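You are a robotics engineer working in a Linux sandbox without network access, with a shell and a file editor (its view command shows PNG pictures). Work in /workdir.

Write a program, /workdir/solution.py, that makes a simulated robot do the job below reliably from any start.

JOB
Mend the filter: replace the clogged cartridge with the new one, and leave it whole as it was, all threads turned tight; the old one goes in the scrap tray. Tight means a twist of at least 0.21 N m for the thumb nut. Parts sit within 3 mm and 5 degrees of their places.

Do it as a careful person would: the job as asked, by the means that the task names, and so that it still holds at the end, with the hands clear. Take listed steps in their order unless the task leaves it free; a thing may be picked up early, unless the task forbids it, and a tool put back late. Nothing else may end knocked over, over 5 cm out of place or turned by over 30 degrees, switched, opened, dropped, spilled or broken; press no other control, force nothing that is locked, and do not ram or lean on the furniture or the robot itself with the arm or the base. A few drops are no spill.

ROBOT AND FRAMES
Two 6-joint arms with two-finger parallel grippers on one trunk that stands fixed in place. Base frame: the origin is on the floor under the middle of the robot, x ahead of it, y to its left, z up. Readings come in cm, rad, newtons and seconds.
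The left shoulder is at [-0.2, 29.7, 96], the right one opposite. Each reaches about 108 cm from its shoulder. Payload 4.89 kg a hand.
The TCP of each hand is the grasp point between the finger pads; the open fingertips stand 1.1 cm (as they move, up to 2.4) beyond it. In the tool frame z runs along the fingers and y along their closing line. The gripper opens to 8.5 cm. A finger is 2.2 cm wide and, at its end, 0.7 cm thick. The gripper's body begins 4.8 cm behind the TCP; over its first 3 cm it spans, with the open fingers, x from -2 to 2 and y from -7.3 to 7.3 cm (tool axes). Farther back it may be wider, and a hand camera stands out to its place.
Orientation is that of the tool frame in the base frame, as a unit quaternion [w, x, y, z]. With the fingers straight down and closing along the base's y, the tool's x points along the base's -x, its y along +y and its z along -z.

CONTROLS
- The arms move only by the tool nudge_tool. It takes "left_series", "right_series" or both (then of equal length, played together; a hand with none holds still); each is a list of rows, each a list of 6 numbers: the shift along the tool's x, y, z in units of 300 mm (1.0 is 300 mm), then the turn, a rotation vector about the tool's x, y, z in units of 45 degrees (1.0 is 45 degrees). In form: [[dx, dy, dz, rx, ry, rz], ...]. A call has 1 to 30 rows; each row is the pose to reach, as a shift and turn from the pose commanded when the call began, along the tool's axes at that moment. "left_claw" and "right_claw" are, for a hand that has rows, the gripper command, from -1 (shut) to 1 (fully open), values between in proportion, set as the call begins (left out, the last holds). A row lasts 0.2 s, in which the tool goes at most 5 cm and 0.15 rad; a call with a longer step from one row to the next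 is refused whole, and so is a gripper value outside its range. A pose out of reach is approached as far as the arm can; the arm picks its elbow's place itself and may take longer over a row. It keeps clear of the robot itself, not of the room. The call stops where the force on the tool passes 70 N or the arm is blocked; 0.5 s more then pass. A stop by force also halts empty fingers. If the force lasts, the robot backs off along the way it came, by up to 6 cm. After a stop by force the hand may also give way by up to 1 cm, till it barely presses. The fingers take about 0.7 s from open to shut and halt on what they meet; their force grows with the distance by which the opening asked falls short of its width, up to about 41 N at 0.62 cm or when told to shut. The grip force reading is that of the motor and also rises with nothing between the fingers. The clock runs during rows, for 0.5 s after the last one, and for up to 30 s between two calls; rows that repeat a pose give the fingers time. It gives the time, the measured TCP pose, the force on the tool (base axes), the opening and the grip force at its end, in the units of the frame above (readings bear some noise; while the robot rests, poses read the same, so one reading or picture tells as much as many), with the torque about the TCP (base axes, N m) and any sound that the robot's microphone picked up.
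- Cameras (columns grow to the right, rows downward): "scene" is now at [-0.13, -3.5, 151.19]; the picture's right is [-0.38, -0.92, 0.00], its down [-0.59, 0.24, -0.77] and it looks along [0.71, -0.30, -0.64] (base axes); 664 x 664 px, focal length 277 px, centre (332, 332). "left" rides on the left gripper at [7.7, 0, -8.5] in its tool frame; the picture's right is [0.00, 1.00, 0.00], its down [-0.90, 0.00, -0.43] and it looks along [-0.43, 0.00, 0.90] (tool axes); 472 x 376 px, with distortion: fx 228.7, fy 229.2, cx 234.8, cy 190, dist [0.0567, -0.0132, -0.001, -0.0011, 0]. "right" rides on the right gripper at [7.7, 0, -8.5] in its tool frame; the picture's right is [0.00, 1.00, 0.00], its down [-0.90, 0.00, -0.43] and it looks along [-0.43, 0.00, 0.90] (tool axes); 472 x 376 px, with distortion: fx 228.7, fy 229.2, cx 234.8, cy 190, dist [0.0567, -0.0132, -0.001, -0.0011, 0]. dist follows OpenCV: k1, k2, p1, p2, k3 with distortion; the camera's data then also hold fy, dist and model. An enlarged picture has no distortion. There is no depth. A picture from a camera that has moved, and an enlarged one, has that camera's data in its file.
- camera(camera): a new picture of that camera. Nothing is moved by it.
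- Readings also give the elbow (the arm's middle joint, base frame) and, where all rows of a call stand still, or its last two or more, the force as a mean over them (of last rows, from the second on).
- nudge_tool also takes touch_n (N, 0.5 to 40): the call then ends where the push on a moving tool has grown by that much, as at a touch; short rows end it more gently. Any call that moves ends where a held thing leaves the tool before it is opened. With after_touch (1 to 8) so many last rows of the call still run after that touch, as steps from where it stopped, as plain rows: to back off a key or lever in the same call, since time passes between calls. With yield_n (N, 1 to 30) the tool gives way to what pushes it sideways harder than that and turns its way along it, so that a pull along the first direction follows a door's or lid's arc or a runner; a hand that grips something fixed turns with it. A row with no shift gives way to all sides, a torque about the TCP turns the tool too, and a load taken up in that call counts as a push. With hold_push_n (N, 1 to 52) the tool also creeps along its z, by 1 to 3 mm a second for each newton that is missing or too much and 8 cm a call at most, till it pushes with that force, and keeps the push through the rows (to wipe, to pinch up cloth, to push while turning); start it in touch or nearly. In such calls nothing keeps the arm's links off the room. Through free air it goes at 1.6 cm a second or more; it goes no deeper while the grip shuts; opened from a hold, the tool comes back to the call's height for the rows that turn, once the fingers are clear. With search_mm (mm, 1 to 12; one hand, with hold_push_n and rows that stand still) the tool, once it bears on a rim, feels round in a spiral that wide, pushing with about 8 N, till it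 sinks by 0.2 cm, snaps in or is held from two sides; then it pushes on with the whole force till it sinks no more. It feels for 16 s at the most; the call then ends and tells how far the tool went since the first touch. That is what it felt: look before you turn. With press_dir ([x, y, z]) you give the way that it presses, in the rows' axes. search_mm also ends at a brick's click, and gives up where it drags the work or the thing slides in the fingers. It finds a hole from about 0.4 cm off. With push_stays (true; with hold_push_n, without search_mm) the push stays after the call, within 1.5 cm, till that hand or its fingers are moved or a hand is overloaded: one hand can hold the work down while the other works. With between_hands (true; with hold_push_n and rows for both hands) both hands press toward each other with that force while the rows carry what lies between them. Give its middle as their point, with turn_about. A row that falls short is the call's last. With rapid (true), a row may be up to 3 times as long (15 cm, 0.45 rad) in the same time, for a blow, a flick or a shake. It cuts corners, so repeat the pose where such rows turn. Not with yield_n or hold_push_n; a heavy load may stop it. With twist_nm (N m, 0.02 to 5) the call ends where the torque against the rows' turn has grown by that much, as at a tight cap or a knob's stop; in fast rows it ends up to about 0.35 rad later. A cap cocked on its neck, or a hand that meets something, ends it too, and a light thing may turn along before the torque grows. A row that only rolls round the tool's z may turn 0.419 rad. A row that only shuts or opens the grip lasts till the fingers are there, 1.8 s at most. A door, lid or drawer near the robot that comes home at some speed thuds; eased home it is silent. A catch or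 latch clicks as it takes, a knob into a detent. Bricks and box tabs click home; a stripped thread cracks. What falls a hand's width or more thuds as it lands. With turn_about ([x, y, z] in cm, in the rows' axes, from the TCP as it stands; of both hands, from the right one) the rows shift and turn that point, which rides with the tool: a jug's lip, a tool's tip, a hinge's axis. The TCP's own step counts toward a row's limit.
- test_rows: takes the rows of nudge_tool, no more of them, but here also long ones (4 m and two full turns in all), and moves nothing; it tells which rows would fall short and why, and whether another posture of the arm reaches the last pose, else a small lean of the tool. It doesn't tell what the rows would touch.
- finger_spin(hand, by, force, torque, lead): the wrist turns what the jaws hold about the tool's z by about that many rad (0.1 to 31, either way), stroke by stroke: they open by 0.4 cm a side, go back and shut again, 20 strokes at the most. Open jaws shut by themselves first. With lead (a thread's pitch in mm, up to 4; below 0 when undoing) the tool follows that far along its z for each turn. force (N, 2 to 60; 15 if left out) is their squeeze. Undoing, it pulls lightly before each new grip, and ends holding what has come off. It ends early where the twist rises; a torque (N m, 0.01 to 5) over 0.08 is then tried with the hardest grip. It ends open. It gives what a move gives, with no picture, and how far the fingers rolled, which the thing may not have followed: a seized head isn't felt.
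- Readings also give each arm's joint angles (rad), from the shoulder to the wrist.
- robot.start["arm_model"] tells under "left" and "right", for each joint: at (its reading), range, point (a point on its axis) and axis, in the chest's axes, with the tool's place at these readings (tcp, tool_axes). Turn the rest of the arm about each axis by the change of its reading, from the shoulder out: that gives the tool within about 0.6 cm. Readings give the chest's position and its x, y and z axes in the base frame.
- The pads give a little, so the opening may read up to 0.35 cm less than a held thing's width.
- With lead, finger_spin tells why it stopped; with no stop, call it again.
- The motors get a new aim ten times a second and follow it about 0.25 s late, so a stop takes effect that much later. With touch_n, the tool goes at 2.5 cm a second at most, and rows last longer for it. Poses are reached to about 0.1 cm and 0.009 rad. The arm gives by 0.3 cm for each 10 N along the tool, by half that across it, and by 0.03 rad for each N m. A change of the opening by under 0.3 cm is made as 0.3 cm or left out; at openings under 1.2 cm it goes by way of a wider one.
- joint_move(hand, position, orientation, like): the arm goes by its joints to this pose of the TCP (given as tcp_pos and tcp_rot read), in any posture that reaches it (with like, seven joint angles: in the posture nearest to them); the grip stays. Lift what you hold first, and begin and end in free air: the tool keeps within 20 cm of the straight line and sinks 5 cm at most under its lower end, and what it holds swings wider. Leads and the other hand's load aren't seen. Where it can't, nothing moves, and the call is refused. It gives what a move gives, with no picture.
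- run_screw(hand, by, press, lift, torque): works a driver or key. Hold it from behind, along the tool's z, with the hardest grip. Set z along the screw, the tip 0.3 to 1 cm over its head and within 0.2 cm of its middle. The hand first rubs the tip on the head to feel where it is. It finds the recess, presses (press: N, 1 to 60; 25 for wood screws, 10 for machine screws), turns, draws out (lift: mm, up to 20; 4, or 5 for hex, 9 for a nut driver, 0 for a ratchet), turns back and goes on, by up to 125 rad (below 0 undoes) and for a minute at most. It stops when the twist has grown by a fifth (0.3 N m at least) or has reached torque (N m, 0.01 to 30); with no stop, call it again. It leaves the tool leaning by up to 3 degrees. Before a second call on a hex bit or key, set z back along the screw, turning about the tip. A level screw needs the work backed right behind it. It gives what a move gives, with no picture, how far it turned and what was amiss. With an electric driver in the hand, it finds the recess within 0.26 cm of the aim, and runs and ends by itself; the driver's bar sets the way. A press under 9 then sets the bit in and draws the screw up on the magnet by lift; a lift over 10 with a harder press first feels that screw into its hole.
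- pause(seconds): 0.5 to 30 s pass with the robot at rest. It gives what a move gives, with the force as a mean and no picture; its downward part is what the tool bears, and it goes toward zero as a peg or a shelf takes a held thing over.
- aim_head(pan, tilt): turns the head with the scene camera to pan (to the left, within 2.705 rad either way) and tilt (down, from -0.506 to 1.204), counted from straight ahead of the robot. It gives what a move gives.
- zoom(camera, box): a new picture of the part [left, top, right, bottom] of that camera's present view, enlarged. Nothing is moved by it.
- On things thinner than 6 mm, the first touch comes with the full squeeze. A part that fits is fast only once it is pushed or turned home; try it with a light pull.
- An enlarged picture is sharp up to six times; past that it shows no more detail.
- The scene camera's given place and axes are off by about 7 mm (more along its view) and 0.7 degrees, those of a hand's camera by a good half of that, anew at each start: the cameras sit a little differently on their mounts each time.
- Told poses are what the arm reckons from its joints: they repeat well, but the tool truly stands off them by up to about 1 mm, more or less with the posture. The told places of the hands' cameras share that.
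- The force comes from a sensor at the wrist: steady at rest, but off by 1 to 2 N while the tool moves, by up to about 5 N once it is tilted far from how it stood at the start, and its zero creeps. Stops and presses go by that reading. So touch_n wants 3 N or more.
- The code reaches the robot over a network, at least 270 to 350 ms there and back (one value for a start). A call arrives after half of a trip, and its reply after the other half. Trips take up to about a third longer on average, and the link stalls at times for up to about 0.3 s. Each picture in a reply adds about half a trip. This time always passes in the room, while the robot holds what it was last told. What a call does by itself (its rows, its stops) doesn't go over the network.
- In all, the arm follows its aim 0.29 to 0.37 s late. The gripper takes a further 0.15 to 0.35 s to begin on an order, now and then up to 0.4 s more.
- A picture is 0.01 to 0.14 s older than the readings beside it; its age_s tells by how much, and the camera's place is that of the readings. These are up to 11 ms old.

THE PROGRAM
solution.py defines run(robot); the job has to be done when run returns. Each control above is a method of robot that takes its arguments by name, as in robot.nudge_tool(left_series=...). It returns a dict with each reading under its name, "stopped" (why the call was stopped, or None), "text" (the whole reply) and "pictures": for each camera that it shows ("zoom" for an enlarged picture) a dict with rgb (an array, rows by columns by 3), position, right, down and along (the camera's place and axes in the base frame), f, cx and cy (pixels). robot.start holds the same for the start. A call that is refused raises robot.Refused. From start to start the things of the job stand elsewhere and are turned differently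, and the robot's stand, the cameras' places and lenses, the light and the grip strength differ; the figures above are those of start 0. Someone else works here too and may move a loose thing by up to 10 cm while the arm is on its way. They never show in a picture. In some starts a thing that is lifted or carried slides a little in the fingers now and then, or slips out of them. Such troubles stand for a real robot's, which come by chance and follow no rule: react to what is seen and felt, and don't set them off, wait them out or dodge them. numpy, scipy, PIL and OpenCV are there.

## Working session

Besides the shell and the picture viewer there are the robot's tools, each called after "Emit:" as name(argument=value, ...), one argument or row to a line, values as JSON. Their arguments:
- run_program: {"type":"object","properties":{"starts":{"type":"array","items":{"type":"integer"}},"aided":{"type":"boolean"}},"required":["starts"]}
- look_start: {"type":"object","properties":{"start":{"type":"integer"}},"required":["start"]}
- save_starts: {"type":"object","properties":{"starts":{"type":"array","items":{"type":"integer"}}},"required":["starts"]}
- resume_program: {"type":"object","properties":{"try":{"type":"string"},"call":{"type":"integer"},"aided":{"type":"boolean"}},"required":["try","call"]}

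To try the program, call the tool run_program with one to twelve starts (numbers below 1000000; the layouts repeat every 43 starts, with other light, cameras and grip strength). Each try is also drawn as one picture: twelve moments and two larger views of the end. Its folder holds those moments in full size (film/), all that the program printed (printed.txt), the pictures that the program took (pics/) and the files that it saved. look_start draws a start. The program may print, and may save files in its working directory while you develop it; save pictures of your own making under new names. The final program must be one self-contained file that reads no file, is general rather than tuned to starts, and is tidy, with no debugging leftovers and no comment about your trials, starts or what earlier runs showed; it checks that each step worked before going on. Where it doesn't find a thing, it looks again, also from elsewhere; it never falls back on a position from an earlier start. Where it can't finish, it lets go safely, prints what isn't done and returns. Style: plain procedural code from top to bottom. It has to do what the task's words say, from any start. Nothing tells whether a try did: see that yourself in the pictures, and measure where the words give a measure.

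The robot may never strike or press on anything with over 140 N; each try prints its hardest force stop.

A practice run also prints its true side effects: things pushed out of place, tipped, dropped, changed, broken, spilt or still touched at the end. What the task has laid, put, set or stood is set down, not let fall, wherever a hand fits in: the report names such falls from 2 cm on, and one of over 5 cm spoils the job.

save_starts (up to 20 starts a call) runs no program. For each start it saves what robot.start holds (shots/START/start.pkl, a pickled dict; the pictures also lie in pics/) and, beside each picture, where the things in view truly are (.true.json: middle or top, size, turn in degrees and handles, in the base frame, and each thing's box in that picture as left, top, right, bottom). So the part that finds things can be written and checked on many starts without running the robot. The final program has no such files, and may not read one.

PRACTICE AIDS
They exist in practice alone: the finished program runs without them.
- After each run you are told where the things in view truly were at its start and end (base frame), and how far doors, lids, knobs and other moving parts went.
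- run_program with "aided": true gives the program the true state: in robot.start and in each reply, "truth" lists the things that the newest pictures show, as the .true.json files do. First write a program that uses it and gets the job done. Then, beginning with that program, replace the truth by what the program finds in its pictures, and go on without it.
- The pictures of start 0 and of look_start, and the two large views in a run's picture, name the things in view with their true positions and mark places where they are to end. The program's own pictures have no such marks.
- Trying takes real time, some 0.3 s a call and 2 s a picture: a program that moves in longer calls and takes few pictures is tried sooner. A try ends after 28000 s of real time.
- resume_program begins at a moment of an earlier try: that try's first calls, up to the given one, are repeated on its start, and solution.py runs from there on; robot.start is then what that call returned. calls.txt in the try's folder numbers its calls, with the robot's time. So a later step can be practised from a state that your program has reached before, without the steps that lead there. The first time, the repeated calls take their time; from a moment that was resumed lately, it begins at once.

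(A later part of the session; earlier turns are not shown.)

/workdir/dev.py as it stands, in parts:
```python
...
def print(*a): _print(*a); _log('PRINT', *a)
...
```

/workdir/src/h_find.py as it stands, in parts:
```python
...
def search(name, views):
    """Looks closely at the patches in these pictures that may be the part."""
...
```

```bash
cd /workdir && for s in 136 138 139 142; do echo == $s; grep -n -B6 -A3 'DEVDROP\|slipped' runs/030_start$s/log.txt | cut -c1-170 | tail -24; done
```

```text
== 136
33- 211.4    send 7 {'touch_n': 12} [ 86.4  -15.81  93.79] F [-0.41  0.16 -0.96] Tz -0.03 w 3.16 
34- 211.4  > stand_ready thumb nut
35- 211.4   > transfer thumb nut [60]
36- 211.4    > set_down [60]
37- 211.4     hold view19 thumb nut [0.03 0.05 0.98] d [0.03 0.05 0.08] tilt [ 0.69 -0.03] d0.7 share 0.92 w 3.16 [ 86.41 -15.86  91.91] true [86.5, -15.8, 92.0] tilt 0
38- 211.4     carry [ 88.81 -27.57  93.79] [ 0.  0. -1.]
39: 215.7     DEVDROP thumb nut [  2.35 -11.77  19.77]
40: 217.9  PRINT Trouble: the thumb nut slipped out of the fingers; trying again.
41- 217.9  > back_off
42- 219.8  > locate new cartridge
43- 226.9   > search new cartridge (view20)
--
66- 272.8        send 22 {'touch_n': 12} [ 86.42 -15.72 101.97] F [-0.2  -0.12 -1.15] Tz -0.02 w 3.2 
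67- 272.8      > set_down [54]
68- 272.8       hold view29 bowl [-0.03 -0.03  1.08] d [-0.03 -0.03 -0.02] tilt [0.01 0.16] d0.2 share 0.75 w 3.20 [ 86.44 -15.75  95.84] true [86.5, -15.7, 95.8] tilt 0
69- 272.8       carry [ 86.6  -24.72 101.97] [ 0.  0. -1.]
70- 275.9       carry [ 86.6  -24.72  93.69] [ 0.  0. -1.]
71- 278.1       carry [ 87.47 -66.96  93.69] [ 0.  0. -1.]
72: 283.1       DEVDROP bowl [  0.83 -39.99  19.68]
73- 285.2       send 3 {} [ 87.29 -55.79  93.7 ] F [-0.31  0.32  0.08] Tz -0.02 w 0.0 ['heard: thud']
74: 285.2  PRINT Trouble: the bowl slipped out of the fingers; trying again.
75- 285.2  > back_off
76- 287.2  > locate bowl
77- 289.5   > search bowl (view30)
== 138
33- 211.4    send 7 {'touch_n': 12} [ 77.09 -17.73  93.9 ] F [ 0.36 -0.61 -1.95] Tz -0.01 w 3.2 
34- 211.4  > stand_ready thumb nut
35- 211.4   > transfer thumb nut [60]
36- 211.4    > set_down [60]
37- 211.4     hold view19 thumb nut [-0.12  0.    1.  ] d [-0.12  0.    0.1 ] tilt [ 1.29 -0.  ] d1.3 share 0.91 w 3.20 [ 76.95 -17.71  92.  ] 
38- 211.4     carry [77.8  -8.76 93.9 ] [-0.  0. -1.]
39: 215.3     DEVDROP thumb nut [ 0.73  8.97 19.85]
40: 217.4  PRINT Trouble: the thumb nut slipped out of the fingers; trying again.
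41- 217.4  > back_off
42- 219.3  > locate thumb nut
43- 226.2   > search thumb nut (view20)
--
153- 479.7    carry [ 79.44 -37.92  97.57] [ 0.01  0.   -1.  ]
154- 482.3    carry [ 76.94 -26.76  97.57] [ 0.  0. -1.]
155- 485.0    carry [ 76.94 -26.76  98.22] [ 0.  0. -1.]
156- 486.5    filter view51 True [ 77.03 -17.78  74.03] d [ 0.09 -0.02] share 0.78 true [77.1, -17.7, 81.7] tilt 0
157- 486.5    hold view52 new cartridge [-0.02 -0.01  0.5 ] d [-0.02 -0.01  0.01] tilt [ 0.13 -0.4 ] d0.4 share 0.69 w 4.80 [ 76.89 -26.73  94.44] true [76.9, -26.7, 94.5
158- 486.5    carry [ 77.01 -17.77  97.93] [-0.   -0.01 -1.  ]
159: 490.9    DEVDROP new cartridge [ 0.03 -0.76 23.93]
160- 493.0    send 3 {} [ 77.07 -18.52  97.98] F [ 0.3  -0.38 -1.04] Tz 0.0 w 0.0 ['heard: thud']
161: 493.0  PRINT Trouble: the new cartridge slipped out of the fingers; trying again.
162- 493.0  > back_off
163- 494.8  > mount new cartridge
164- 494.8   > locate bowl
== 139
38- 215.5     send 4 {'touch_n': 6} [ 83.15 -18.17  89.2 ] F [ 0.02 -0.76 -0.1 ] Tz 0.0 w 5.4 
39- 217.7     > lift {name=bowl top=[0.  0.  1.1] axis=[ 0.  0. -1.] width=3.20 cost=0.00} 12.80
40- 224.3      send 22 {'touch_n': 12} [ 83.16 -18.23 102.01] F [ 0.08 -0.83 -1.5 ] Tz -0.01 w 3.12 
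41- 224.3    > set_down [54]
42- 224.3     hold view19 bowl [-0.01 -0.03  1.09] d [-0.01 -0.03 -0.01] tilt [ 0.02 -0.06] d0.1 share 0.76 w 3.12 [ 83.19 -18.26  95.87] true [83.1, -18.2, 95.9] tilt 0
43- 224.3     carry [ 83.33 -27.23 102.01] [ 0. -0. -1.]
44: 228.2     DEVDROP bowl [ 0.19 -8.25 28.02]
45: 230.2  PRINT Trouble: the bowl slipped out of the fingers; trying again.
46- 230.2  > back_off
47- 232.2   send 3 {} [ 83.38 -26.47 102.02] F [ 0.37 -0.9  -0.67] Tz -0.02 w 1.2 ['heard: thud, thud']
48- 232.2  > stand_ready bowl
== 142
39- 211.5     > lift {name=bowl top=[0.  0.  1.1] axis=[ 0.  0. -1.] width=3.20 cost=0.00} 12.80
40- 218.1      send 22 {'touch_n': 12} [ 83.75 -28.02 101.96] F [-0.23  0.02 -1.31] Tz -0.02 w 3.07 
41- 218.1    > set_down [56]
42- 218.1     hold view19 bowl [-0.04 -0.04  1.45] d [-0.04 -0.04  0.35] tilt [ 0.13 -0.03] d0.1 share 0.77 w 3.07 [ 83.78 -28.1   95.46] true [83.7, -28.1, 95.5] tilt 0
43- 218.1     carry [ 82.83 -36.97 101.96] [-0.   -0.01 -1.  ]
44- 220.6     send 6 {} [ 82.84 -37.   102.01] F [-0.25 -0.31  0.05] Tz 0.0 w 0.0 ['heard: thud', 'stopped in row 6 the held thing left the tool; the commanded']
45: 220.6  PRINT Trouble: the bowl slipped out of the fingers; trying again.
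46- 220.6  > back_off
47- 222.7   send 3 {} [ 82.85 -37.   102.01] F [-0.09  0.16 -0.16] Tz 0.02 w 1.22 ['heard: thud']
48- 222.7  > stand_ready bowl
```

```bash
cd /workdir && cat > st.py <<'EOF'
import glob,re,sys,collections
import numpy as np
n=0; slips=[]; slides=[]
for d in sorted(glob.glob('runs/0[12-9]*_start*')):
    try: L=open(d+'/log.txt').read().split('\n')
    except: continue
    n+=1; last=None; dev=False
    for i,l in enumerate(L):
        if 'DEVDROP' in l: dev=True
        m=re.search(r'hold view\d+ (\D+) \[(.*?)\] d \[(.*?)\].*? d([\d.]+) share ([\d.]+)',l)
        if m:
            dd=np.array(m[3].split(),float); last=(m[1],np.array(m[2].split(),float))
            if np.linalg.norm(dd)>0.3 and float(m[5])>0.5: slides.append((d[5:],m[1],dd.round(2).tolist(),m[4]))
        m=re.search(r'PRINT Trouble: the (.*) slipped',l)
        if m:
            if not dev: slips.append((d[5:],m[1],l.split()[0],last[1].tolist() if last and last[0]==m[1] else None))
            dev=False
print(n,'runs')
print(collections.Counter(s[1] for s in slips), collections.Counter(s[1] for s in slides))
for s in slips: print('slip',*s)
for s in slides: print('slide',*s)
EOF
python st.py | cut -c1-120
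```

```text
62 runs
Counter({'thumb nut': 8, 'bowl': 6, 'new cartridge': 5, 'seal ring': 4, 'old cartridge': 1}) Counter({'bowl': 18, 'thumb
slip 023_start2 thumb nut 551.5 None
slip 023_start42 seal ring 302.3 [0.05, 0.01, 1.59]
slip 023_start5 bowl 421.1 None
slip 023_start9 seal ring 297.3 [-0.09, -0.04, 1.61]
slip 023_start9 new cartridge 402.0 None
slip 023_start9 new cartridge 450.2 None
slip 027_start105 bowl 267.4 [-0.08, -0.01, 1.16]
slip 027_start105 seal ring 453.7 None
slip 027_start107 bowl 436.3 None
slip 027_start107 bowl 479.5 None
slip 027_start108 seal ring 301.3 [-0.06, -0.04, 1.2]
slip 027_start109 new cartridge 407.3 None
slip 027_start109 thumb nut 611.9 None
slip 027_start109 thumb nut 644.7 [1.04, 0.05, 2.83]
slip 027_start109 thumb nut 782.0 [-0.08, -0.03, 1.55]
slip 028_start113 thumb nut 179.1 [-0.07, 0.05, 1.06]
slip 028_start116 bowl 221.1 None
slip 028_start118 thumb nut 226.8 [-0.05, 0.02, 1.04]
slip 029_start126 thumb nut 190.2 [-0.12, -0.01, 0.99]
slip 029_start126 thumb nut 351.9 [-0.57, -0.87, 2.07]
slip 029_start128 old cartridge 348.6 [-2.26, -0.02, -1.3]
slip 029_start128 new cartridge 471.6 None
slip 030_start137 new cartridge 440.9 None
slip 030_start142 bowl 220.6 [-0.04, -0.04, 1.45]
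slide 023_start2 old cartridge [-0.02, 0.01, 0.82] 0.1
slide 023_start2 seal ring [-0.03, 0.02, -0.33] 0.4
slide 023_start2 bowl [-0.03, 0.0, 0.45] 0.2
slide 023_start2 thumb nut [0.29, -0.02, -0.51] 1.1
slide 023_start5 bowl [0.05, 0.01, -0.53] 0.8
slide 023_start5 bowl [-0.41, 0.0, 1.41] 0.2
slide 023_start5 thumb nut [-0.04, -0.03, 0.94] 0.8
slide 023_start8 bowl [-0.79, -0.02, 0.39] 3.7
slide 023_start8 bowl [1.75, 0.05, 0.19] 26.4
slide 023_start8 bowl [-0.64, -0.0, 0.91] 8.5
slide 023_start8 bowl [0.8, -0.0, -0.59] 0.2
slide 023_start8 bowl [-0.36, 0.0, 0.33] 0.1
slide 023_start8 bowl [0.42, 0.0, -0.36] 0.1
slide 023_start8 bowl [-0.4, -0.0, 0.28] 0.1
slide 023_start8 bowl [-0.98, 0.0, 0.72] 0.5
slide 023_start8 bowl [1.05, -0.02, -1.12] 7.6
slide 023_start8 bowl [0.58, -0.03, -0.43] 0.3
slide 023_start8 bowl [-1.22, 0.01, 0.03] 16.2
slide 023_start8 bowl [0.83, 0.01, 0.26] 16.6
slide 024_start8 old cartridge [0.87, -0.03, 1.58] 0.4
slide 027_start100 new cartridge [-0.29, 0.01, 0.22] 3.4
slide 027_start102 new cartridge [0.02, 0.0, 0.31] 2.0
slide 027_start105 new cartridge [-0.4, 0.08, 0.03] 1.6
slide 027_start107 bowl [-0.2, -0.01, 0.23] 0.2
slide 027_start109 old cartridge [0.44, 0.0, 0.34] 1.3
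slide 027_start109 thumb nut [-0.43, 0.03, 0.68] 0.1
slide 028_start112 new cartridge [-0.1, 0.04, 0.28] 0.1
slide 028_start113 thumb nut [0.22, -0.04, 0.32] 1.9
slide 029_start117 new cartridge [-0.03, 0.0, 0.86] 0.4
slide 029_start117 new cartridge [0.02, 0.0, 0.56] 0.1
slide 029_start126 thumb nut [-0.74, 0.02, 0.9] 0.1
slide 029_start126 thumb nut [0.49, -0.02, -0.79] 0.0
slide 029_start126 thumb nut [-0.31, 0.0, 0.73] 0.1
slide 029_start126 thumb nut [0.09, 0.01, -0.53] 0.0
slide 029_start126 thumb nut [-0.16, -0.0, 0.3] 0.1
slide 029_start126 thumb nut [0.25, -0.0, -0.44] 0.1
slide 029_start126 new cartridge [0.16, -0.03, 0.36] 5.3
slide 029_start129 bowl [-0.06, 0.03, 0.47] 0.2
slide 029_start130 old cartridge [-0.2, 0.03, 0.27] 1.0
slide 029_start130 old cartridge [0.26, 0.02, 0.24] 0.9
slide 030_start140 new cartridge [-0.01, 0.04, 0.6] 0.1
slide 030_start142 bowl [-0.04, -0.04, 0.35] 0.1
slide 030_start143 new cartridge [-0.41, -0.02, 0.37] 1.8
```

```bash
cd /workdir && cat src/f_room.py
```

```text
# ---------------------------------------------------------------- reach and room

def arm_points(position, axes):
    """The middle of the wrist, the first wrist joint, and the direction from that joint to the middle."""
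    wrist = position - 24.2 * axes[:, 2]
    out = wrist - S.shoulder
    side = heading(np.arctan2(out[1], out[0]) - np.arcsin(min(1, 13.4 / np.hypot(out[0], out[1]))) + np.pi / 2)
    link = unit(np.cross(axes[:, 2], side))
    return wrist, wrist - 10 * link - 13.4 * side, link


def spare_reach(position, axes):
    return 81.7 - np.linalg.norm(arm_points(position, axes)[1] - S.shoulder)


def wrist_roll(position, axes):
    link = arm_points(position, axes)[2]
    return np.arctan2(np.cross(axes[:, 0], link) @ axes[:, 2], -link @ axes[:, 0])


def within_reach(position, axes):
    """The position, drawn toward the shoulder as far as the arm needs."""
    inward = unit((S.shoulder - position) * [1, 1, 0])
    return next((position + k * inward for k in range(40) if spare_reach(position + k * inward, axes) > 1), position)


def fingertip(opening):
    return np.interp(opening, [3.5, 4.8, 6.4, 8.5], [2.35, 2.14, 1.8, 1.1])


def finger_pieces(opening):
    """The corners of the two pads and of the links behind them, in the tool frame."""
    tip, half = fingertip(opening), opening / 2
    pad = [(1.1, half, tip), (1.1, half + 0.7, tip), (1.1, half + 0.7, tip - 1.9), (1.1, half, tip - 3.8)]
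    link = [(0.8, half + 0.7, tip - 1.5), (0.8, half + 1.5, tip - 2.2), (1.4, half + 2.4, tip - 4.5), (1.4, half + 0.3, tip - 4),
            (2, min(half + 3.6, 7.3), -5.5), (2, 1.0, -5.5)]
    return [np.array([[i * x, side * y, z] for x, y, z in piece for i in (-1, 1)]) for side in (-1, 1) for piece in (pad, link)]


BODY_BALLS = np.array([[0, y, -7, 2.1] for y in (-5, -2.5, 0, 2.5, 5)] + [[0, 0, z, 4.2] for z in (-11, -14, -17, -20)]
                      + [[0, 0, -24.2, 5.2], [9.1, 0, -8.8, 2.2], [6, 0, -10, 2.0], [-4.6, 0, -9.7, 3.0]])


def gripper_balls(opening):
    """Balls (x, y, z, radius) that cover the hand, in the tool frame."""
    corners = np.vstack(finger_pieces(opening))
    return np.vstack([np.column_stack([corners, np.zeros(len(corners))]), BODY_BALLS])


def arm_balls(position, axes, balls):
    """These balls of the hand at that pose, and those that cover the wrist and the end of the forearm."""
    wrist, joint, link = arm_points(position, axes)
    arm = [[*point, 5.5] for point in (wrist - 10 * link, joint, joint + 10 * unit(S.shoulder - joint))]
    return np.vstack([np.column_stack([balls[:, :3] @ axes.T + position, balls[:, 3]]), arm])


def outside_by(*gaps):
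    """The signed distance to a body from the distances beyond each pair of its faces."""
    return np.linalg.norm(np.maximum(gaps, 0), axis=0) + np.minimum(np.max(gaps, 0), 0)


def box_gaps(points, size, x, y, yaw):
    local = (points - [x, y, S.bench]) @ turn(yaw * UP)
    return np.abs(local[:, 0]) - size[0] / 2, np.abs(local[:, 1]) - size[1] / 2, local[:, 2] - size[2]


def round_distances(points, solids, top, axis):
    along = (points - top) @ axis
    across = np.linalg.norm(points - top - along[:, None] * axis, axis=1)
    return [outside_by(across - r, np.maximum(low - along, along - high)) for r, low, high in solids]


def distances(points, skip):
    """How far points are from the flat things that parts rest on, and from all else but the part skipped."""
    x, y, z = points.T
    flats = [z - S.bench, outside_by(*box_gaps(points, PLATE_SIZE, *S.foot[:2], S.base_yaw))]
    depth, across, height = ((points - [*S.leaflet[:2], S.bench]) @ turn(S.leaflet[2] * UP)).T
    lean = np.arctan2(LEAFLET_SIZE[0] / 2, LEAFLET_SIZE[2])
    leaflet = outside_by(height * np.sin(lean) - depth * np.cos(lean), np.abs(across) - LEAFLET_SIZE[1] / 2,
                         height - LEAFLET_SIZE[2]) - 0.3
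    back_wall, side_wall = S.front + BENCH_DEPTH - x, y - S.end + 2
    shelf = outside_by(back_wall - 9, S.bench + 33 - z)
    others = [leaflet, back_wall, side_wall, shelf]
    for thing in round_things(skip):
        others += round_distances(points, *thing)
    if S.board is not None:
        flats.append(outside_by(*box_gaps(points, BOARD_SIZE, *S.board)))
        flats += round_distances(points, [(0.9, 0, 2.0)], np.append(S.board[:2], S.bench), UP)
    if S.tray is not None:
        long, short, high = box_gaps(points, TRAY_SIZE, *S.tray)
        others.append(outside_by(np.abs(outside_by(long, short) + 0.2) - 0.3, high))
    return np.min(flats, 0), np.min(others, 0)


def room(poses, opening, skip=None, load=None):
    """For each of these poses, the least gap between the hand and the things round it."""
    balls = gripper_balls(opening)
    if load is not None:
        balls = np.vstack([balls, np.column_stack([load, np.zeros(len(load))])])
    balls = np.vstack([arm_balls(position, axes, balls) for position, axes in poses])
    flats, others = distances(balls[:, :3], skip)
    gaps = np.minimum((flats - balls[:, 3]) * np.where(balls[:, 3] > 0, 1, 3), others - balls[:, 3])
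    return gaps.reshape(len(poses), -1).min(1)


def poses_between(start, end, step):
    """The straight way from one pose to another, rolling in the direction that the wrist's range allows."""
    (first, first_axes), (last, last_axes) = start, end
    tip = swing(first_axes[:, 2], last_axes[:, 2])
    rest = (tip @ first_axes).T @ last_axes
    roll = np.arctan2(rest[1, 0], rest[0, 0])
    roll += 2 * np.pi * round((wrist_roll(*end) - wrist_roll(*start) - roll) / (2 * np.pi))
    tip = Rotation.from_matrix(tip).as_rotvec()
    count = int(max(np.linalg.norm(last - first) / step, np.hypot(np.linalg.norm(tip), roll) / 0.13)) + 1
    return [(first + t * (last - first), turn(t * tip) @ first_axes @ turn(t * roll * UP))
            for t in np.arange(1, count + 1) / count]


# ---------------------------------------------------------------- planning grips

def side_grip(name, hold, slant, offset=0.0):
    """How a part lies in the tool frame when the ends of the pads have it round its side at that hold."""
    depth, width = hold
    axis = np.array([np.sin(slant), 0, -np.cos(slant)])
    top = np.array([offset, 0, fingertip(width) - 0.85]) + depth * axis
    return Record(name=name, top=top, axis=axis, width=width, cost=abs(offset))


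def straight_grip(name):
    return side_grip(name, PARTS[name].holds[0], 0)


def is_sound(grip):
    """Whether the pads have enough of the part, and no other piece of the hand meets it."""
    part, balls, tip = PARTS[grip.name], gripper_balls(grip.width + 0.1), fingertip(grip.width)
    line = grip.top - np.arange(0.05, part.height, 0.1)[:, None] * grip.axis
    wide = np.min(round_distances(line + [0, grip.width / 2, 0], part.solids, grip.top, grip.axis), 0) < 0.2
    between = (np.abs(line[:, 0]) < 1.1) & (line[:, 2] < tip) & (line[:, 2] > tip - 3.8)
    gaps = np.min(round_distances(balls[:, :3], part.solids, grip.top, grip.axis), 0) - balls[:, 3]
    return np.sum(wide & between) >= 8 and gaps.min() > 0


def all_grips(name):
    """The sound grips round the part's side, at any slant and also off centre, and those on its two faces."""
    part = PARTS[name]
    grips = [side_grip(name, hold, np.radians(slant), offset) for hold in part.holds for slant in range(-170, 181, 10)
             for offset in ((0, -0.6, 0.6) if abs(abs(slant) - 90) > 65 else (0,))]
    grips = [grip for grip in grips if is_sound(grip)]
    for axis in np.array([[0, 1.0, 0], [0, -1.0, 0]]) if part.height < 7 else ():
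        top = (fingertip(part.height) - 0.85) * UP + part.height / 2 * axis
        grips.append(Record(name=name, top=top, axis=axis, width=part.height, cost=0))
    return grips


def hand_pose(grip, top, axis, spin=0.0):
    """The hand's pose that puts the gripped part there. With no spin the jaws close level, along y if they can."""
    level = np.cross(axis, UP) if abs(axis[2]) < 0.9 else np.cross(axis, heading(0))
    jaws = np.cross(grip.axis, np.cross([0, 1, 0] if abs(grip.axis[1]) < 0.7 else [1, 0, 0], grip.axis))
    frames = [np.column_stack([np.cross(unit(y), z), unit(y), z]) for y, z in ((level, axis), (jaws, grip.axis))]
    axes = turn(spin * axis) @ frames[0] @ frames[1].T
    return top - axes @ grip.top, axes


SPINS = np.arange(-np.pi, np.pi, np.pi / 12)


def arm_strain(position, axes):
    """How awkward the pose is for the arm; infinite where it can't take it or can't lift from it."""
    lean, roll = angle_between(axes[:, 2], -UP), abs(wrist_roll(position, axes))
    reach = min(spare_reach(position + z * UP, axes) for z in (-0.5, 4))
    sideways = abs(axes[:, 2] @ unit(np.cross(UP, position - S.shoulder)))
    if lean > 1.2 or roll > 2.9 or reach < 0.6 or sideways > 0.8:
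        return np.inf
    return 0.2 * roll + 0.5 * lean + 0.2 * max(0, 3 - reach) + 0.4 * S.tries * S.random.random()


def best_hand(grip, top, axis, limit=np.inf):
    """The best way for the hand to hold the part there, at a cost under the limit: its spin and opening, or None."""
    best, spun = None, Rotation.from_rotvec(SPINS[:, None] * axis).as_matrix() @ hand_pose(grip, top, axis)[1]
    leans = np.arccos(np.clip(-spun[:, 2, 2], -1, 1))
    for k in np.argsort(leans):
        position, axes = top - spun[k] @ grip.top, spun[k]
        if leans[k] > 1.2 or 0.5 * leans[k] > limit:
            break
        strain = grip.cost + arm_strain(position, axes)
        if strain >= limit:
            continue
        poses = [(position, axes), (position - 4 * axes[:, 2], axes)]
        shut = room(poses[:1], grip.width, grip.name)[0]
        for play in (2.2, 1.1) if shut > 0.2 else ():
            opening = min(grip.width + play, 8.5)
            gap = min(shut, *room(poses, opening, grip.name))
            cost = strain + 0.5 * (2.2 - play) + 1.5 * max(0, 1.6 - gap)
            if gap > 0.2 and cost < limit:
                best, limit = Record(grip=grip, spin=SPINS[k], opening=opening, cost=cost), cost
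    return best


def open_space(spots, name):
    """How much bare bench there is round each of these spots for the part."""
    boxes = ((PLATE_SIZE, (*S.foot[:2], S.base_yaw)), (TRAY_SIZE, S.tray), (BOARD_SIZE, S.board))
    gaps = [outside_by(*box_gaps(spots, size, *pose)[:2]) for size, pose in boxes if pose is not None]
    return np.min(gaps + [distances(spots + 2 * UP, name)[1] - 1.5, spots[:, 0] - S.front, spots[:, 1] - S.end - 10], 0)


def free_spots(name, keep_off=None):
    """A few spots on the bench with room for the part, near where it is and away from the edge, the best first."""
    part, here = PARTS[name], tool_pose()[0] if S.held else pose_of(name)[0]
    xs, ys = np.meshgrid(S.front + np.arange(4.6, 28), S.end + np.arange(15, BENCH_LENGTH - 15))
    spots = np.column_stack([xs.ravel(), ys.ravel(), np.full(xs.size, S.bench)])
    farthest = within_reach(np.array([S.shoulder[0] + 110, S.shoulder[1], S.bench + part.height + 6]), DOWN)
    gap, spare = open_space(spots, name), flat_distance(farthest, S.shoulder) - flat_distance(spots, S.shoulder)
    score = np.minimum(gap, 7) + 0.7 * np.minimum(spots[:, 0] - S.front, 12) + 0.8 * np.minimum(spare, 4)
    score -= 0.12 * flat_distance(spots, here)
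    score[(gap < max(radius for radius, _, _ in part.solids) + 1.3) | (spare < 0)] = -np.inf
    for spot in S.blocked_spots:
        score[flat_distance(spots, spot) < 9] -= 20
    if keep_off is not None:
        score[flat_distance(spots, keep_off) < 16] = -np.inf
    chosen = []
    while len(chosen) < 4 and np.isfinite(score.max()):
        chosen.append(spots[np.argmax(score)])
        score[flat_distance(spots, chosen[-1]) < 9] = -np.inf
    return chosen


def landings_on(name, spots, cost=0):
    """Poses just over these spots in which the part can rest. The farther from upright, the more they cost."""
    part, landings = PARTS[name], []
    for rank, spot in enumerate(spots):
        toward = np.arctan2(*(S.shoulder - spot)[1::-1])
        axes = [(UP, 0)] + [(heading(toward + off), 10 + abs(off)) for off in np.radians(np.arange(-150, 181, 30))]
        axes += [(-axis, extra) for axis, extra in axes if extra < 11.7] if part.two_sided else [(-UP, 24)]
        axes += [(tool_pose()[1] @ S.held.axis, 30)] if S.held else []
        for axis, extra in axes:
            top = spot + axis * part.height / 2
            top = top + (spot[2] + HOVER - lowest_point(name, top, axis)) * UP
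            if np.min(distances(placed(outline(part), top + 0.3 * UP, axis), name)) > 0.3:
                landings.append(Record(top=top, axis=axis, cost=cost + extra + 0.4 * rank, checked=abs(axis[2]) == 1))
    return landings


def bench_landings(name, keep_off=None):
    return landings_on(name, free_spots(name, keep_off))


def can_stand_up(name, top, axis):
    """Whether the hand can take the lying part at a slant at which it can also stand it on the bench."""
    slants = (40, -40, 50, -50) + (130, -130, 140, -140) * PARTS[name].two_sided
    grips = (side_grip(name, hold, np.radians(slant)) for hold in PARTS[name].holds for slant in slants)
    return any(best_hand(grip, top, axis) and is_sound(grip) for grip in grips)


def best_landing(grip, landings, limit=np.inf):
    """The best of the landings for a part in that grip, with the hand's way to do it, or None."""
    best = None
    for landing in sorted(landings, key=lambda landing: landing.cost):
        hand = best_hand(grip, landing.top, landing.axis, limit - landing.cost) if landing.cost < limit else None
        if hand is not None and not landing.checked:
            landing.checked = True
            landing.cost += 0 if can_stand_up(grip.name, landing.top - HOVER * UP, landing.axis) else 8
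        if hand is not None and landing.cost + hand.cost < limit:
            limit = landing.cost + hand.cost
            best = Record(top=landing.top, axis=landing.axis, hand=hand, cost=limit)
    return best


def straight_hand(name):
    return best_hand(straight_grip(name), *pose_of(name))


def plan_transfer(name, landings):
    """The way to take the part that gets it best to one of the landings, or None."""
    pose, best, limit = pose_of(name), None, np.inf
    straight = straight_hand(name)
    if straight is not None and best_landing(straight.grip, landings, 3) is not None:
        return straight
    hands = [hand for hand in (best_hand(grip, *pose) for grip in all_grips(name)) if hand is not None]
    for hand in sorted(hands, key=lambda hand: hand.cost):
        landing = best_landing(hand.grip, landings, limit - hand.cost)
        if landing is not None:
            best, limit = hand, hand.cost + landing.cost
    return best


def push_strokes(name, points):
    """The strokes along which the part can slide to where a hand from above can take it, each with its cost."""
    (top, axis), middle, raised, strokes = pose_of(name), points.mean(0), points + 0.2 * UP, []
    grips = [grip for grip in all_grips(name) if abs(angle_between(grip.axis, -UP) - angle_between(axis, UP)) < 0.1]
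    before = min(0, np.min(distances(raised, name)))
    for stroke in np.vstack([circle(length, 0, 24) for length in (4, 8, 13)]):
        jam = before - np.min(distances(np.vstack([raised + t * stroke for t in np.arange(1, 8) / 8]), name))
        goal = np.append((middle + 0.85 * stroke)[:2], S.bench)
        if jam > 0.8 or goal[0] < min(middle[0] - 0.1, S.front + 7):
            continue
        if any(best_hand(grip, top + 0.85 * stroke, axis) for grip in grips):
            cramped = max(0, 5 - open_space(goal[None], name)[0])
            strokes.append((stroke, 4 * max(0, jam) + 0.1 * np.linalg.norm(stroke) + cramped))
    return sorted(strokes, key=lambda item: item[1])


def plan_push(name):
    """A pose for the shut fingers beside the part, and a stroke that pushes it toward open bench, or None."""
    points, corners = placed(outline(PARTS[name]), *pose_of(name)), np.vstack(finger_pieces(0))
    middle, best, limit = points.mean(0), None, np.inf
    leanings = [turn(lean * heading(angle)) @ DOWN for lean in (0.3, 0.55, 0.8, 1.05) for angle in SPINS[::2]]
    options = [axes @ turn(roll * UP) for axes in [DOWN] + leanings for roll in SPINS[::2]]
    strains = np.array([arm_strain(middle, axes) for axes in options])
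    for stroke, cost in push_strokes(name, points):
        run_up = ((middle - points) @ unit(stroke)).max() + 1.8
        for k in np.argsort(strains):
            if cost + strains[k] >= limit:
                break
            axes = options[k]
            position = middle - run_up * unit(stroke) - fingertip(0) * axes[:, 2]
            position[2] = max(position[2], points[:, 2].min() + 0.4 - (corners @ axes[2]).min())
            gap = room([(position, axes), (position - 4 * axes[:, 2], axes)], 0).min()
            if gap > 0.2:
                gap = min(gap + 0.5, *room([(position + t * stroke, axes) for t in np.arange(1, 7) / 6], 0, name))
                total = cost + strains[k] + 1.5 * max(0, 1.2 - gap)
                if gap > 0.2 and total < limit:
                    best, limit = (position, axes, stroke), total
    return best
```

```bash
cd /workdir && grep -n -A70 'DEVDROP bowl' runs/030_start135/log.txt | cut -c1-190 | grep -v 'carry' | head -75
```

```text
84: 313.1     DEVDROP bowl [ 5.7   9.58 27.8 ]
85- 315.2  PRINT Trouble: the bowl slipped out of the fingers; trying again.
86- 315.2  > back_off
87- 317.2  > stand_ready bowl
88- 317.2   > locate bowl
89- 317.2    > find_tray
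90- 319.3     = fit_box brass [73.31  9.69  1.63] 0.1s
91- 322.2    > search bowl (view33)
92- 322.2     > look_closely bowl [75.81 -0.95 76.54]
93- 330.8      part views [34, 35, 36] bowl None None [0.17 0.16 0.16 0.16 0.16] true [79.6, 0.6, 77.2] tilt 90
94- 346.8    > search bowl (view37,view38,view39)
95- 346.8     > look_closely bowl [75.93 -0.73 76.54]
96- 356.5      part views [40, 41, 42] bowl None None [0.17 0.17 0.16 0.16 0.16] true [79.6, 0.6, 77.2] tilt 90
97- 377.0    > search bowl (view43,view44,view45,view46)
98- 377.0     > look_closely bowl [75.82 -0.5  76.54]
99- 387.1      part views [48, 49, 50] bowl None None [0.17 0.16 0.16 0.16 0.16] true [79.6, 0.6, 77.2] tilt 90
100- 406.6    > search bowl (view51,view52,view53,view54)
101- 406.6     > look_closely bowl [76.04 -0.7  76.54]
102- 416.8      part views [55, 56, 57] bowl None None [0.19 0.18 0.16 0.16 0.16] true [79.6, 0.6, 77.2] tilt 90
103- 416.8  PRINT Trouble: the bowl was not found; trying again.
104- 416.8  > back_off
105- 425.5  > stand_ready bowl
106- 425.5   > locate bowl
107- 425.5    > find_tray
108- 427.6     = fit_box brass [73.28  9.68  1.64] 0.1s
109- 430.3    > search bowl (view59)
110- 430.3     > look_closely bowl [75.83 -0.94 76.54]
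111- 438.8      part views [60, 61, 62] bowl None None [0.17 0.17 0.17 0.16 0.16] true [79.6, 0.6, 77.2] tilt 90
112- 454.0    > search bowl (view63,view64,view65)
113- 454.0     > look_closely bowl [75.98 -0.69 76.54]
114- 463.8      part views [66, 67, 68] bowl None None [0.34 0.33 0.31 0.31 0.3 ] true [79.6, 0.6, 77.2] tilt 90
115- 484.0    > search bowl (view69,view70,view71,view72)
116- 484.0     > look_closely bowl [75.81 -0.62 76.54]
117- 494.3      part views [74, 75, 76] bowl None None [0.19 0.18 0.18 0.17 0.17] true [79.6, 0.6, 77.2] tilt 90
118- 513.6    > search bowl (view77,view78,view79,view80)
119- 513.6     > look_closely bowl [76.06 -0.65 76.54]
120- 523.6      part views [81, 82, 83] bowl None None [0.17 0.17 0.17 0.16 0.16] true [79.6, 0.6, 77.2] tilt 90
121- 523.6  PRINT Trouble: the bowl was not found; trying again.
122- 523.6  > back_off
123- 530.6  > stand_ready bowl
124- 530.6   > locate bowl
125- 530.6    > find_tray
126- 532.7     = fit_box brass [73.28  9.7   1.64] 0.1s
127- 535.5    > search bowl (view85)
128- 535.5     > look_closely bowl [75.85 -0.9  76.54]
129- 544.0      part views [86, 87, 88] bowl None None [0.18 0.17 0.17 0.17 0.17] true [79.6, 0.6, 77.2] tilt 90
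130- 559.6    > search bowl (view89,view90,view91)
131- 559.6     > look_closely bowl [75.85 -0.75 76.54]
132- 569.3      part views [92, 93, 94] bowl None None [0.26 0.25 0.24 0.24 0.23] true [79.6, 0.6, 77.2] tilt 90
133- 589.5    > search bowl (view95,view96,view97,view98)
134- 589.5     > look_closely bowl [75.77 -0.58 76.54]
135- 599.4      part views [100, 101, 102] bowl None None [0.18 0.18 0.17 0.17 0.17] true [79.6, 0.6, 77.2] tilt 90
136- 618.3    > search bowl (view103,view104,view105,view106)
137- 618.3     > look_closely bowl [76.03 -1.38 76.54]
138- 628.2      part views [107, 108, 109] bowl None None [0.2  0.18 0.16 0.16 0.16] true [79.6, 0.6, 77.2] tilt 90
139- 628.2  PRINT Trouble: the bowl was not found; trying again.
140- 628.2  > back_off
141- 637.0  > stand_ready bowl
142- 637.0   > locate bowl
143- 637.0    > find_tray
144- 638.8     = fit_box brass [73.33  9.73  1.64] 0.1s
145- 641.4    > search bowl (view111)
146- 641.4     > look_closely bowl [75.81 -0.95 76.54]
147- 650.0      part views [112, 113, 114] bowl None None [0.17 0.17 0.16 0.16 0.16] true [79.6, 0.6, 77.2] tilt 90
148- 665.7    > search bowl (view115,view116,view117)
149- 665.7     > look_closely bowl [75.94 -0.73 76.54]
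150- 675.5      part views [118, 119, 120] bowl [79.67  0.53 77.26] [0.93 0.36 0.01] [0.73 0.32 0.32 0.26 0.18] true [79.6, 0.6, 77.2] tilt 90
151- 675.5     = look_closely ([84.37  2.36 77.3 ],[0.93 0.36 0.01]) 3.4s
152- 675.5    = search ([84.37  2.36 77.3 ],[0.93 0.36 0.01]) 3.5s
153- 675.5   > transfer bowl [53]
154- 675.5    = plan_transfer bowl {grip={name=bowl top=[-8.37  0.    2.43] axis=[-0.98  0.    0.17] width=6.40 cost=0} spin=-2.62 opening=8.50 cost=1.50} 0.8s
```

```bash
cd /workdir && cat src/h_find.py
```

```text
# ---------------------------------------------------------------- knowing where things are

def overview(x, ys, height=44):
    """Whole pictures of the bench from high above."""
    views = []
    for y in sorted(ys, reverse=bool(tool_pose()[0][1] > np.mean(ys))):
        if S.leaflet is None:
            move(within_reach(np.array([x, y, S.bench + height]), DOWN), DOWN, opening=8.5)
            views.append(look())
        else:
            views.append(look_from([min(x, S.leaflet[0] - 4), max(y, S.end + 18), S.bench + height]))
    return views


def calibrate():
    """Looks at the filter from all round and feels its top, for the camera's mount and the bench's height."""
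    shape = filter_shape(S.stack)
    first = look_from(S.foot + [-6, 0, 30], S.foot + 14 * UP, 6.5)
    guess = S.foot + best_shift([first], shape, S.foot, UP, grid(*np.eye(3)[:2], 3, 0.08))
    views = [first] + [look_from(guess + [-2, side, 25], guess + 14 * UP, 5) for side in (8, -8)]
    views += [look_from(guess + 20.5 * UP, guess + 15 * UP, 3.5, DOWN @ turn(roll * UP)) for roll in (1.75, 0, -1.75)]
    fit = fit_mount(views, shape, guess)
    if fit is None:
        raise Trouble('the pictures of the filter disagree')
    move(fit[1] + 20.5 * UP, DOWN, opening=0)
    set_opening(0)
    if not shift(-4.5 * UP, 0.2, touch=3.5):
        raise Trouble('the top of the nut was not felt')
    bench = tool_pose()[0][2] - fingertip(0) - PARTS['thumb nut'].seat
    shift(3 * UP)
    fit = fit_mount(views, shape, np.append(fit[1][:2], bench))
    if fit is None:
        raise Trouble('the felt top of the nut is not where it was seen')
    S.mount, S.foot = fit
    S.bench = bench


def survey():
    """Finds the filter, the bench's edges, the leaflet, the tray and the board."""
    for x, ys in ((70, (-58, -34, -10)), (62, (-60, -42, -22, 0)), (78, (-52, -28, -6))):
        S.leaflet = None
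        views = overview(x, ys)
        S.foot = find_filter_foot(views)
        if S.foot is not None and find_bench(views):
            break
    else:
        raise Trouble('the filter and its bench were not found')
    calibrate()
    for view in views:
        correct_view(view, S.mount)
    if not find_bench(views):
        raise Trouble('the bench cannot be made out')
    S.base_yaw = find_base_yaw(views)
    S.tray, S.board = fit_box(views, 'brass', TRAY_SIZE), fit_box(views, 'green', BOARD_SIZE)


def fit_filter(view, reach):
    """Corrects the filter's place from a picture. Tells whether it was found within that reach."""
    shape, slack = filter_shape(S.stack), [0.4, 0.4, 0.02, 0.002, 0.002, 0.002]
    guess = S.foot + best_shift([view], shape, S.foot, UP, grid(*np.eye(3)[:2], reach, max(0.06, reach / 85)))
    foot, _, share = fit_rims([view], shape, guess, UP, slack)
    if share > 0.45:
        S.foot = np.append(foot[:2], S.bench)
    return share > 0.45


def refind_filter():
    """Looks for the filter from above when it is not where it stood."""
    shift(within_reach(np.append(tool_pose()[0][:2], S.bench + 34), DOWN) - tool_pose()[0])
    for offset in ([-2, 0, 34], [2, 9, 34], [2, -9, 34]):
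        view = look_from(S.foot + offset, S.foot + 8 * UP, 17)
        if fit_filter(view, 12):
            S.base_yaw = find_base_yaw([view])
            return
    raise Trouble('the filter was not found')


def colour_share(view, name, top):
    """How much of the upright part's top face has the part's colour."""
    part = PARTS[name]
    pixels = project(view, top + circle(0.8 * part.solids[0][0], 0, 24))
    return sample(colour_mask(view, part.colour).astype(np.float32), pixels)[is_clear(view, pixels)].sum() / 24


def seat_error(view, name):
    """How far over its seat the part sits on the rod, or None if it isn't there."""
    part = PARTS[name]
    fits = [fit_rims([view], part, S.foot + (part.seat + rise) * UP, UP, [0.06, 0.06, 0.3, 0.02, 0.02, 0.02])
            for rise in (0, 0.35, THREAD_LENGTH)]
    top, axis, share = max(fits, key=lambda fit: fit[2])
    there = share > 0.4 and flat_distance(top, S.foot) < 0.3 and colour_share(view, name, top) > 0.4
    return top[2] - S.bench - part.seat if there else None


def look_at_filter(name):
    seat = PARTS[name].seat
    return look_from(S.foot + max(seat + 6, 20.5) * UP, S.foot + (seat - 2) * UP, 5.5)


def viewpoints(name, place):
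    """Three places for the hand, well apart, from which little of the part's place is hidden."""
    height, targets = max(S.bench + 24, place[2] + 14), place + circle(1.5, 0.7, 12)
    spots = np.array([within_reach(np.array([place[0] + ahead, place[1] + side, height]), DOWN)
                      for ahead in (-6, 1, 8) for side in (-12, -6, 0, 6, 12)])
    hidden = np.array([is_hidden(targets, spot + DOWN @ S.camera.eye, round_things(name)).mean() for spot in spots])
    score = 2 * S.tries * S.random.random(len(spots)) - 20 * hidden - 0.3 * flat_distance(spots, place)
    score -= 50 * np.maximum(0, 2 - room([(spot, DOWN) for spot in spots], 8.5))
    chosen, apart = [], np.full(len(spots), 13.0)
    for _ in range(3):
        chosen.append(spots[np.argmax(score + apart - 50 * (apart < 5))])
        apart = np.minimum(apart, flat_distance(spots, chosen[-1]))
    return sorted(chosen, key=lambda spot: flat_distance(spot, tool_pose()[0]))


def look_closely(name, place):
    """The part's pose from close pictures of the place, or None."""
    views = [look_from(spot, place, PARTS[name].height * 0.6 + 4.5) for spot in viewpoints(name, place)]
    for view in views:
        view.things = round_things(name)
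    return fit_part(views, name)


def search(name, views):
    """Looks closely at the patches in these pictures that may be the part."""
    patches = [blob for view in views for blob in part_patches(view, name)[0] if 2.5 < blob.area < 150]
    tried = []
    for blob in sorted(patches, key=lambda blob: -blob.area):
        if len(tried) < 4 and all(flat_distance(blob.place, place) > 4 for place in tried):
            tried.append(blob.place)
            pose = look_closely(name, blob.place)
            if pose is not None:
                return pose
    return None


def locate(name):
    """Finds a part: on the rod, where it was last known to be, or anywhere on the bench."""
    part, place, pose = PARTS[name], S.places.get(name), None
    if place is not None and flat_distance(place, S.foot) < 7:
        error = seat_error(look_at_filter(name), name)
        if error is not None and error < 0.25 + THREAD_LENGTH * (name == 'thumb nut'):
            S.stack.append(name)
            S.nut_rise = max(error, 0)
            return
        pose = look_closely(name, S.foot + (part.seat - part.height / 2 + 1) * UP)
    if place is not None and pose is None:
        if S.tray is not None and flat_distance(place, np.append(S.tray[:2], 0)) < 22:
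            find_tray()
        pose = search(name, overview(place[0], [place[1]], 32))
    for ahead, height, sides in ((8, 42, (-32, -8, 20)), (16, 34, (-44, -24, -9, 9, 30)), (0, 44, (-40, -14, 14, 36))):
        pose = pose or search(name, overview(S.front + ahead, S.foot[1] + np.array(sides), height))
    if pose is None:
        raise Trouble(f'the {name} was not found')
    S.poses[name] = pose


def locate_parts():
    """Finds the parts whose poses are not known, the tall ones first since they may hide the others."""
    for name in sorted(PARTS, key=lambda name: -PARTS[name].height):
        if name not in S.stack and name not in S.poses and not (S.held and S.held.name == name):
            locate(name)


def find_tray():
    """Measures the tray afresh from above it, and looks over the bench if it isn't there."""
    for _ in range(2):
        if S.tray is not None:
            spot = np.append(S.tray[:2], S.bench)
            tray = fit_box([look_from(spot + [-4, -6, 28])], 'brass', TRAY_SIZE)
            if tray is not None:
                S.tray = tray
                return
        S.tray = None
        S.tray = fit_box(overview(S.front, S.foot[1] + np.array([-15, 15, 35])), 'brass', TRAY_SIZE)
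    raise Trouble('the scrap tray was not found')


def check_hold():
    """Measures how the held part lies in the fingers. Tells whether it could; a disc seen edge on tells nothing."""
    grip, (position, axes) = S.held, tool_pose()
    if abs(grip.axis[1]) > 0.7 and grip.width < 3:
        return False
    part, top, axis = PARTS[grip.name], position + axes @ grip.top, axes @ grip.axis
    pads = position + axes @ (1.5 * UP)
    view = look((pads + top - axis * part.height / 2) / 2, 2.4 + 0.4 * part.height, at_load=True)
    fits = []
    for slant in np.radians([0, 8, -8, 16, -16, 26, -26, 38, -38]):
        tip = turn(slant * axes[:, 1])
        guess = pads + tip @ (top - pads)
        guess += best_shift([view], part, guess, tip @ axis, grid(axes[:, 0], axes[:, 2], 1.4, 0.07))
        fits.append(fit_rims([view], part, guess, tip @ axis, [0.4, 0.05, 0.4, 0.01, 0.1, 0.01], frame=axes))
        if fits[-1][2] > 0.6:
            break
    seen_top, seen_axis, share = max(fits, key=lambda fit: fit[2])
    if share > 0.4:
        grip.top, grip.axis = (seen_top - position) @ axes, seen_axis @ axes
    return share > 0.4
```

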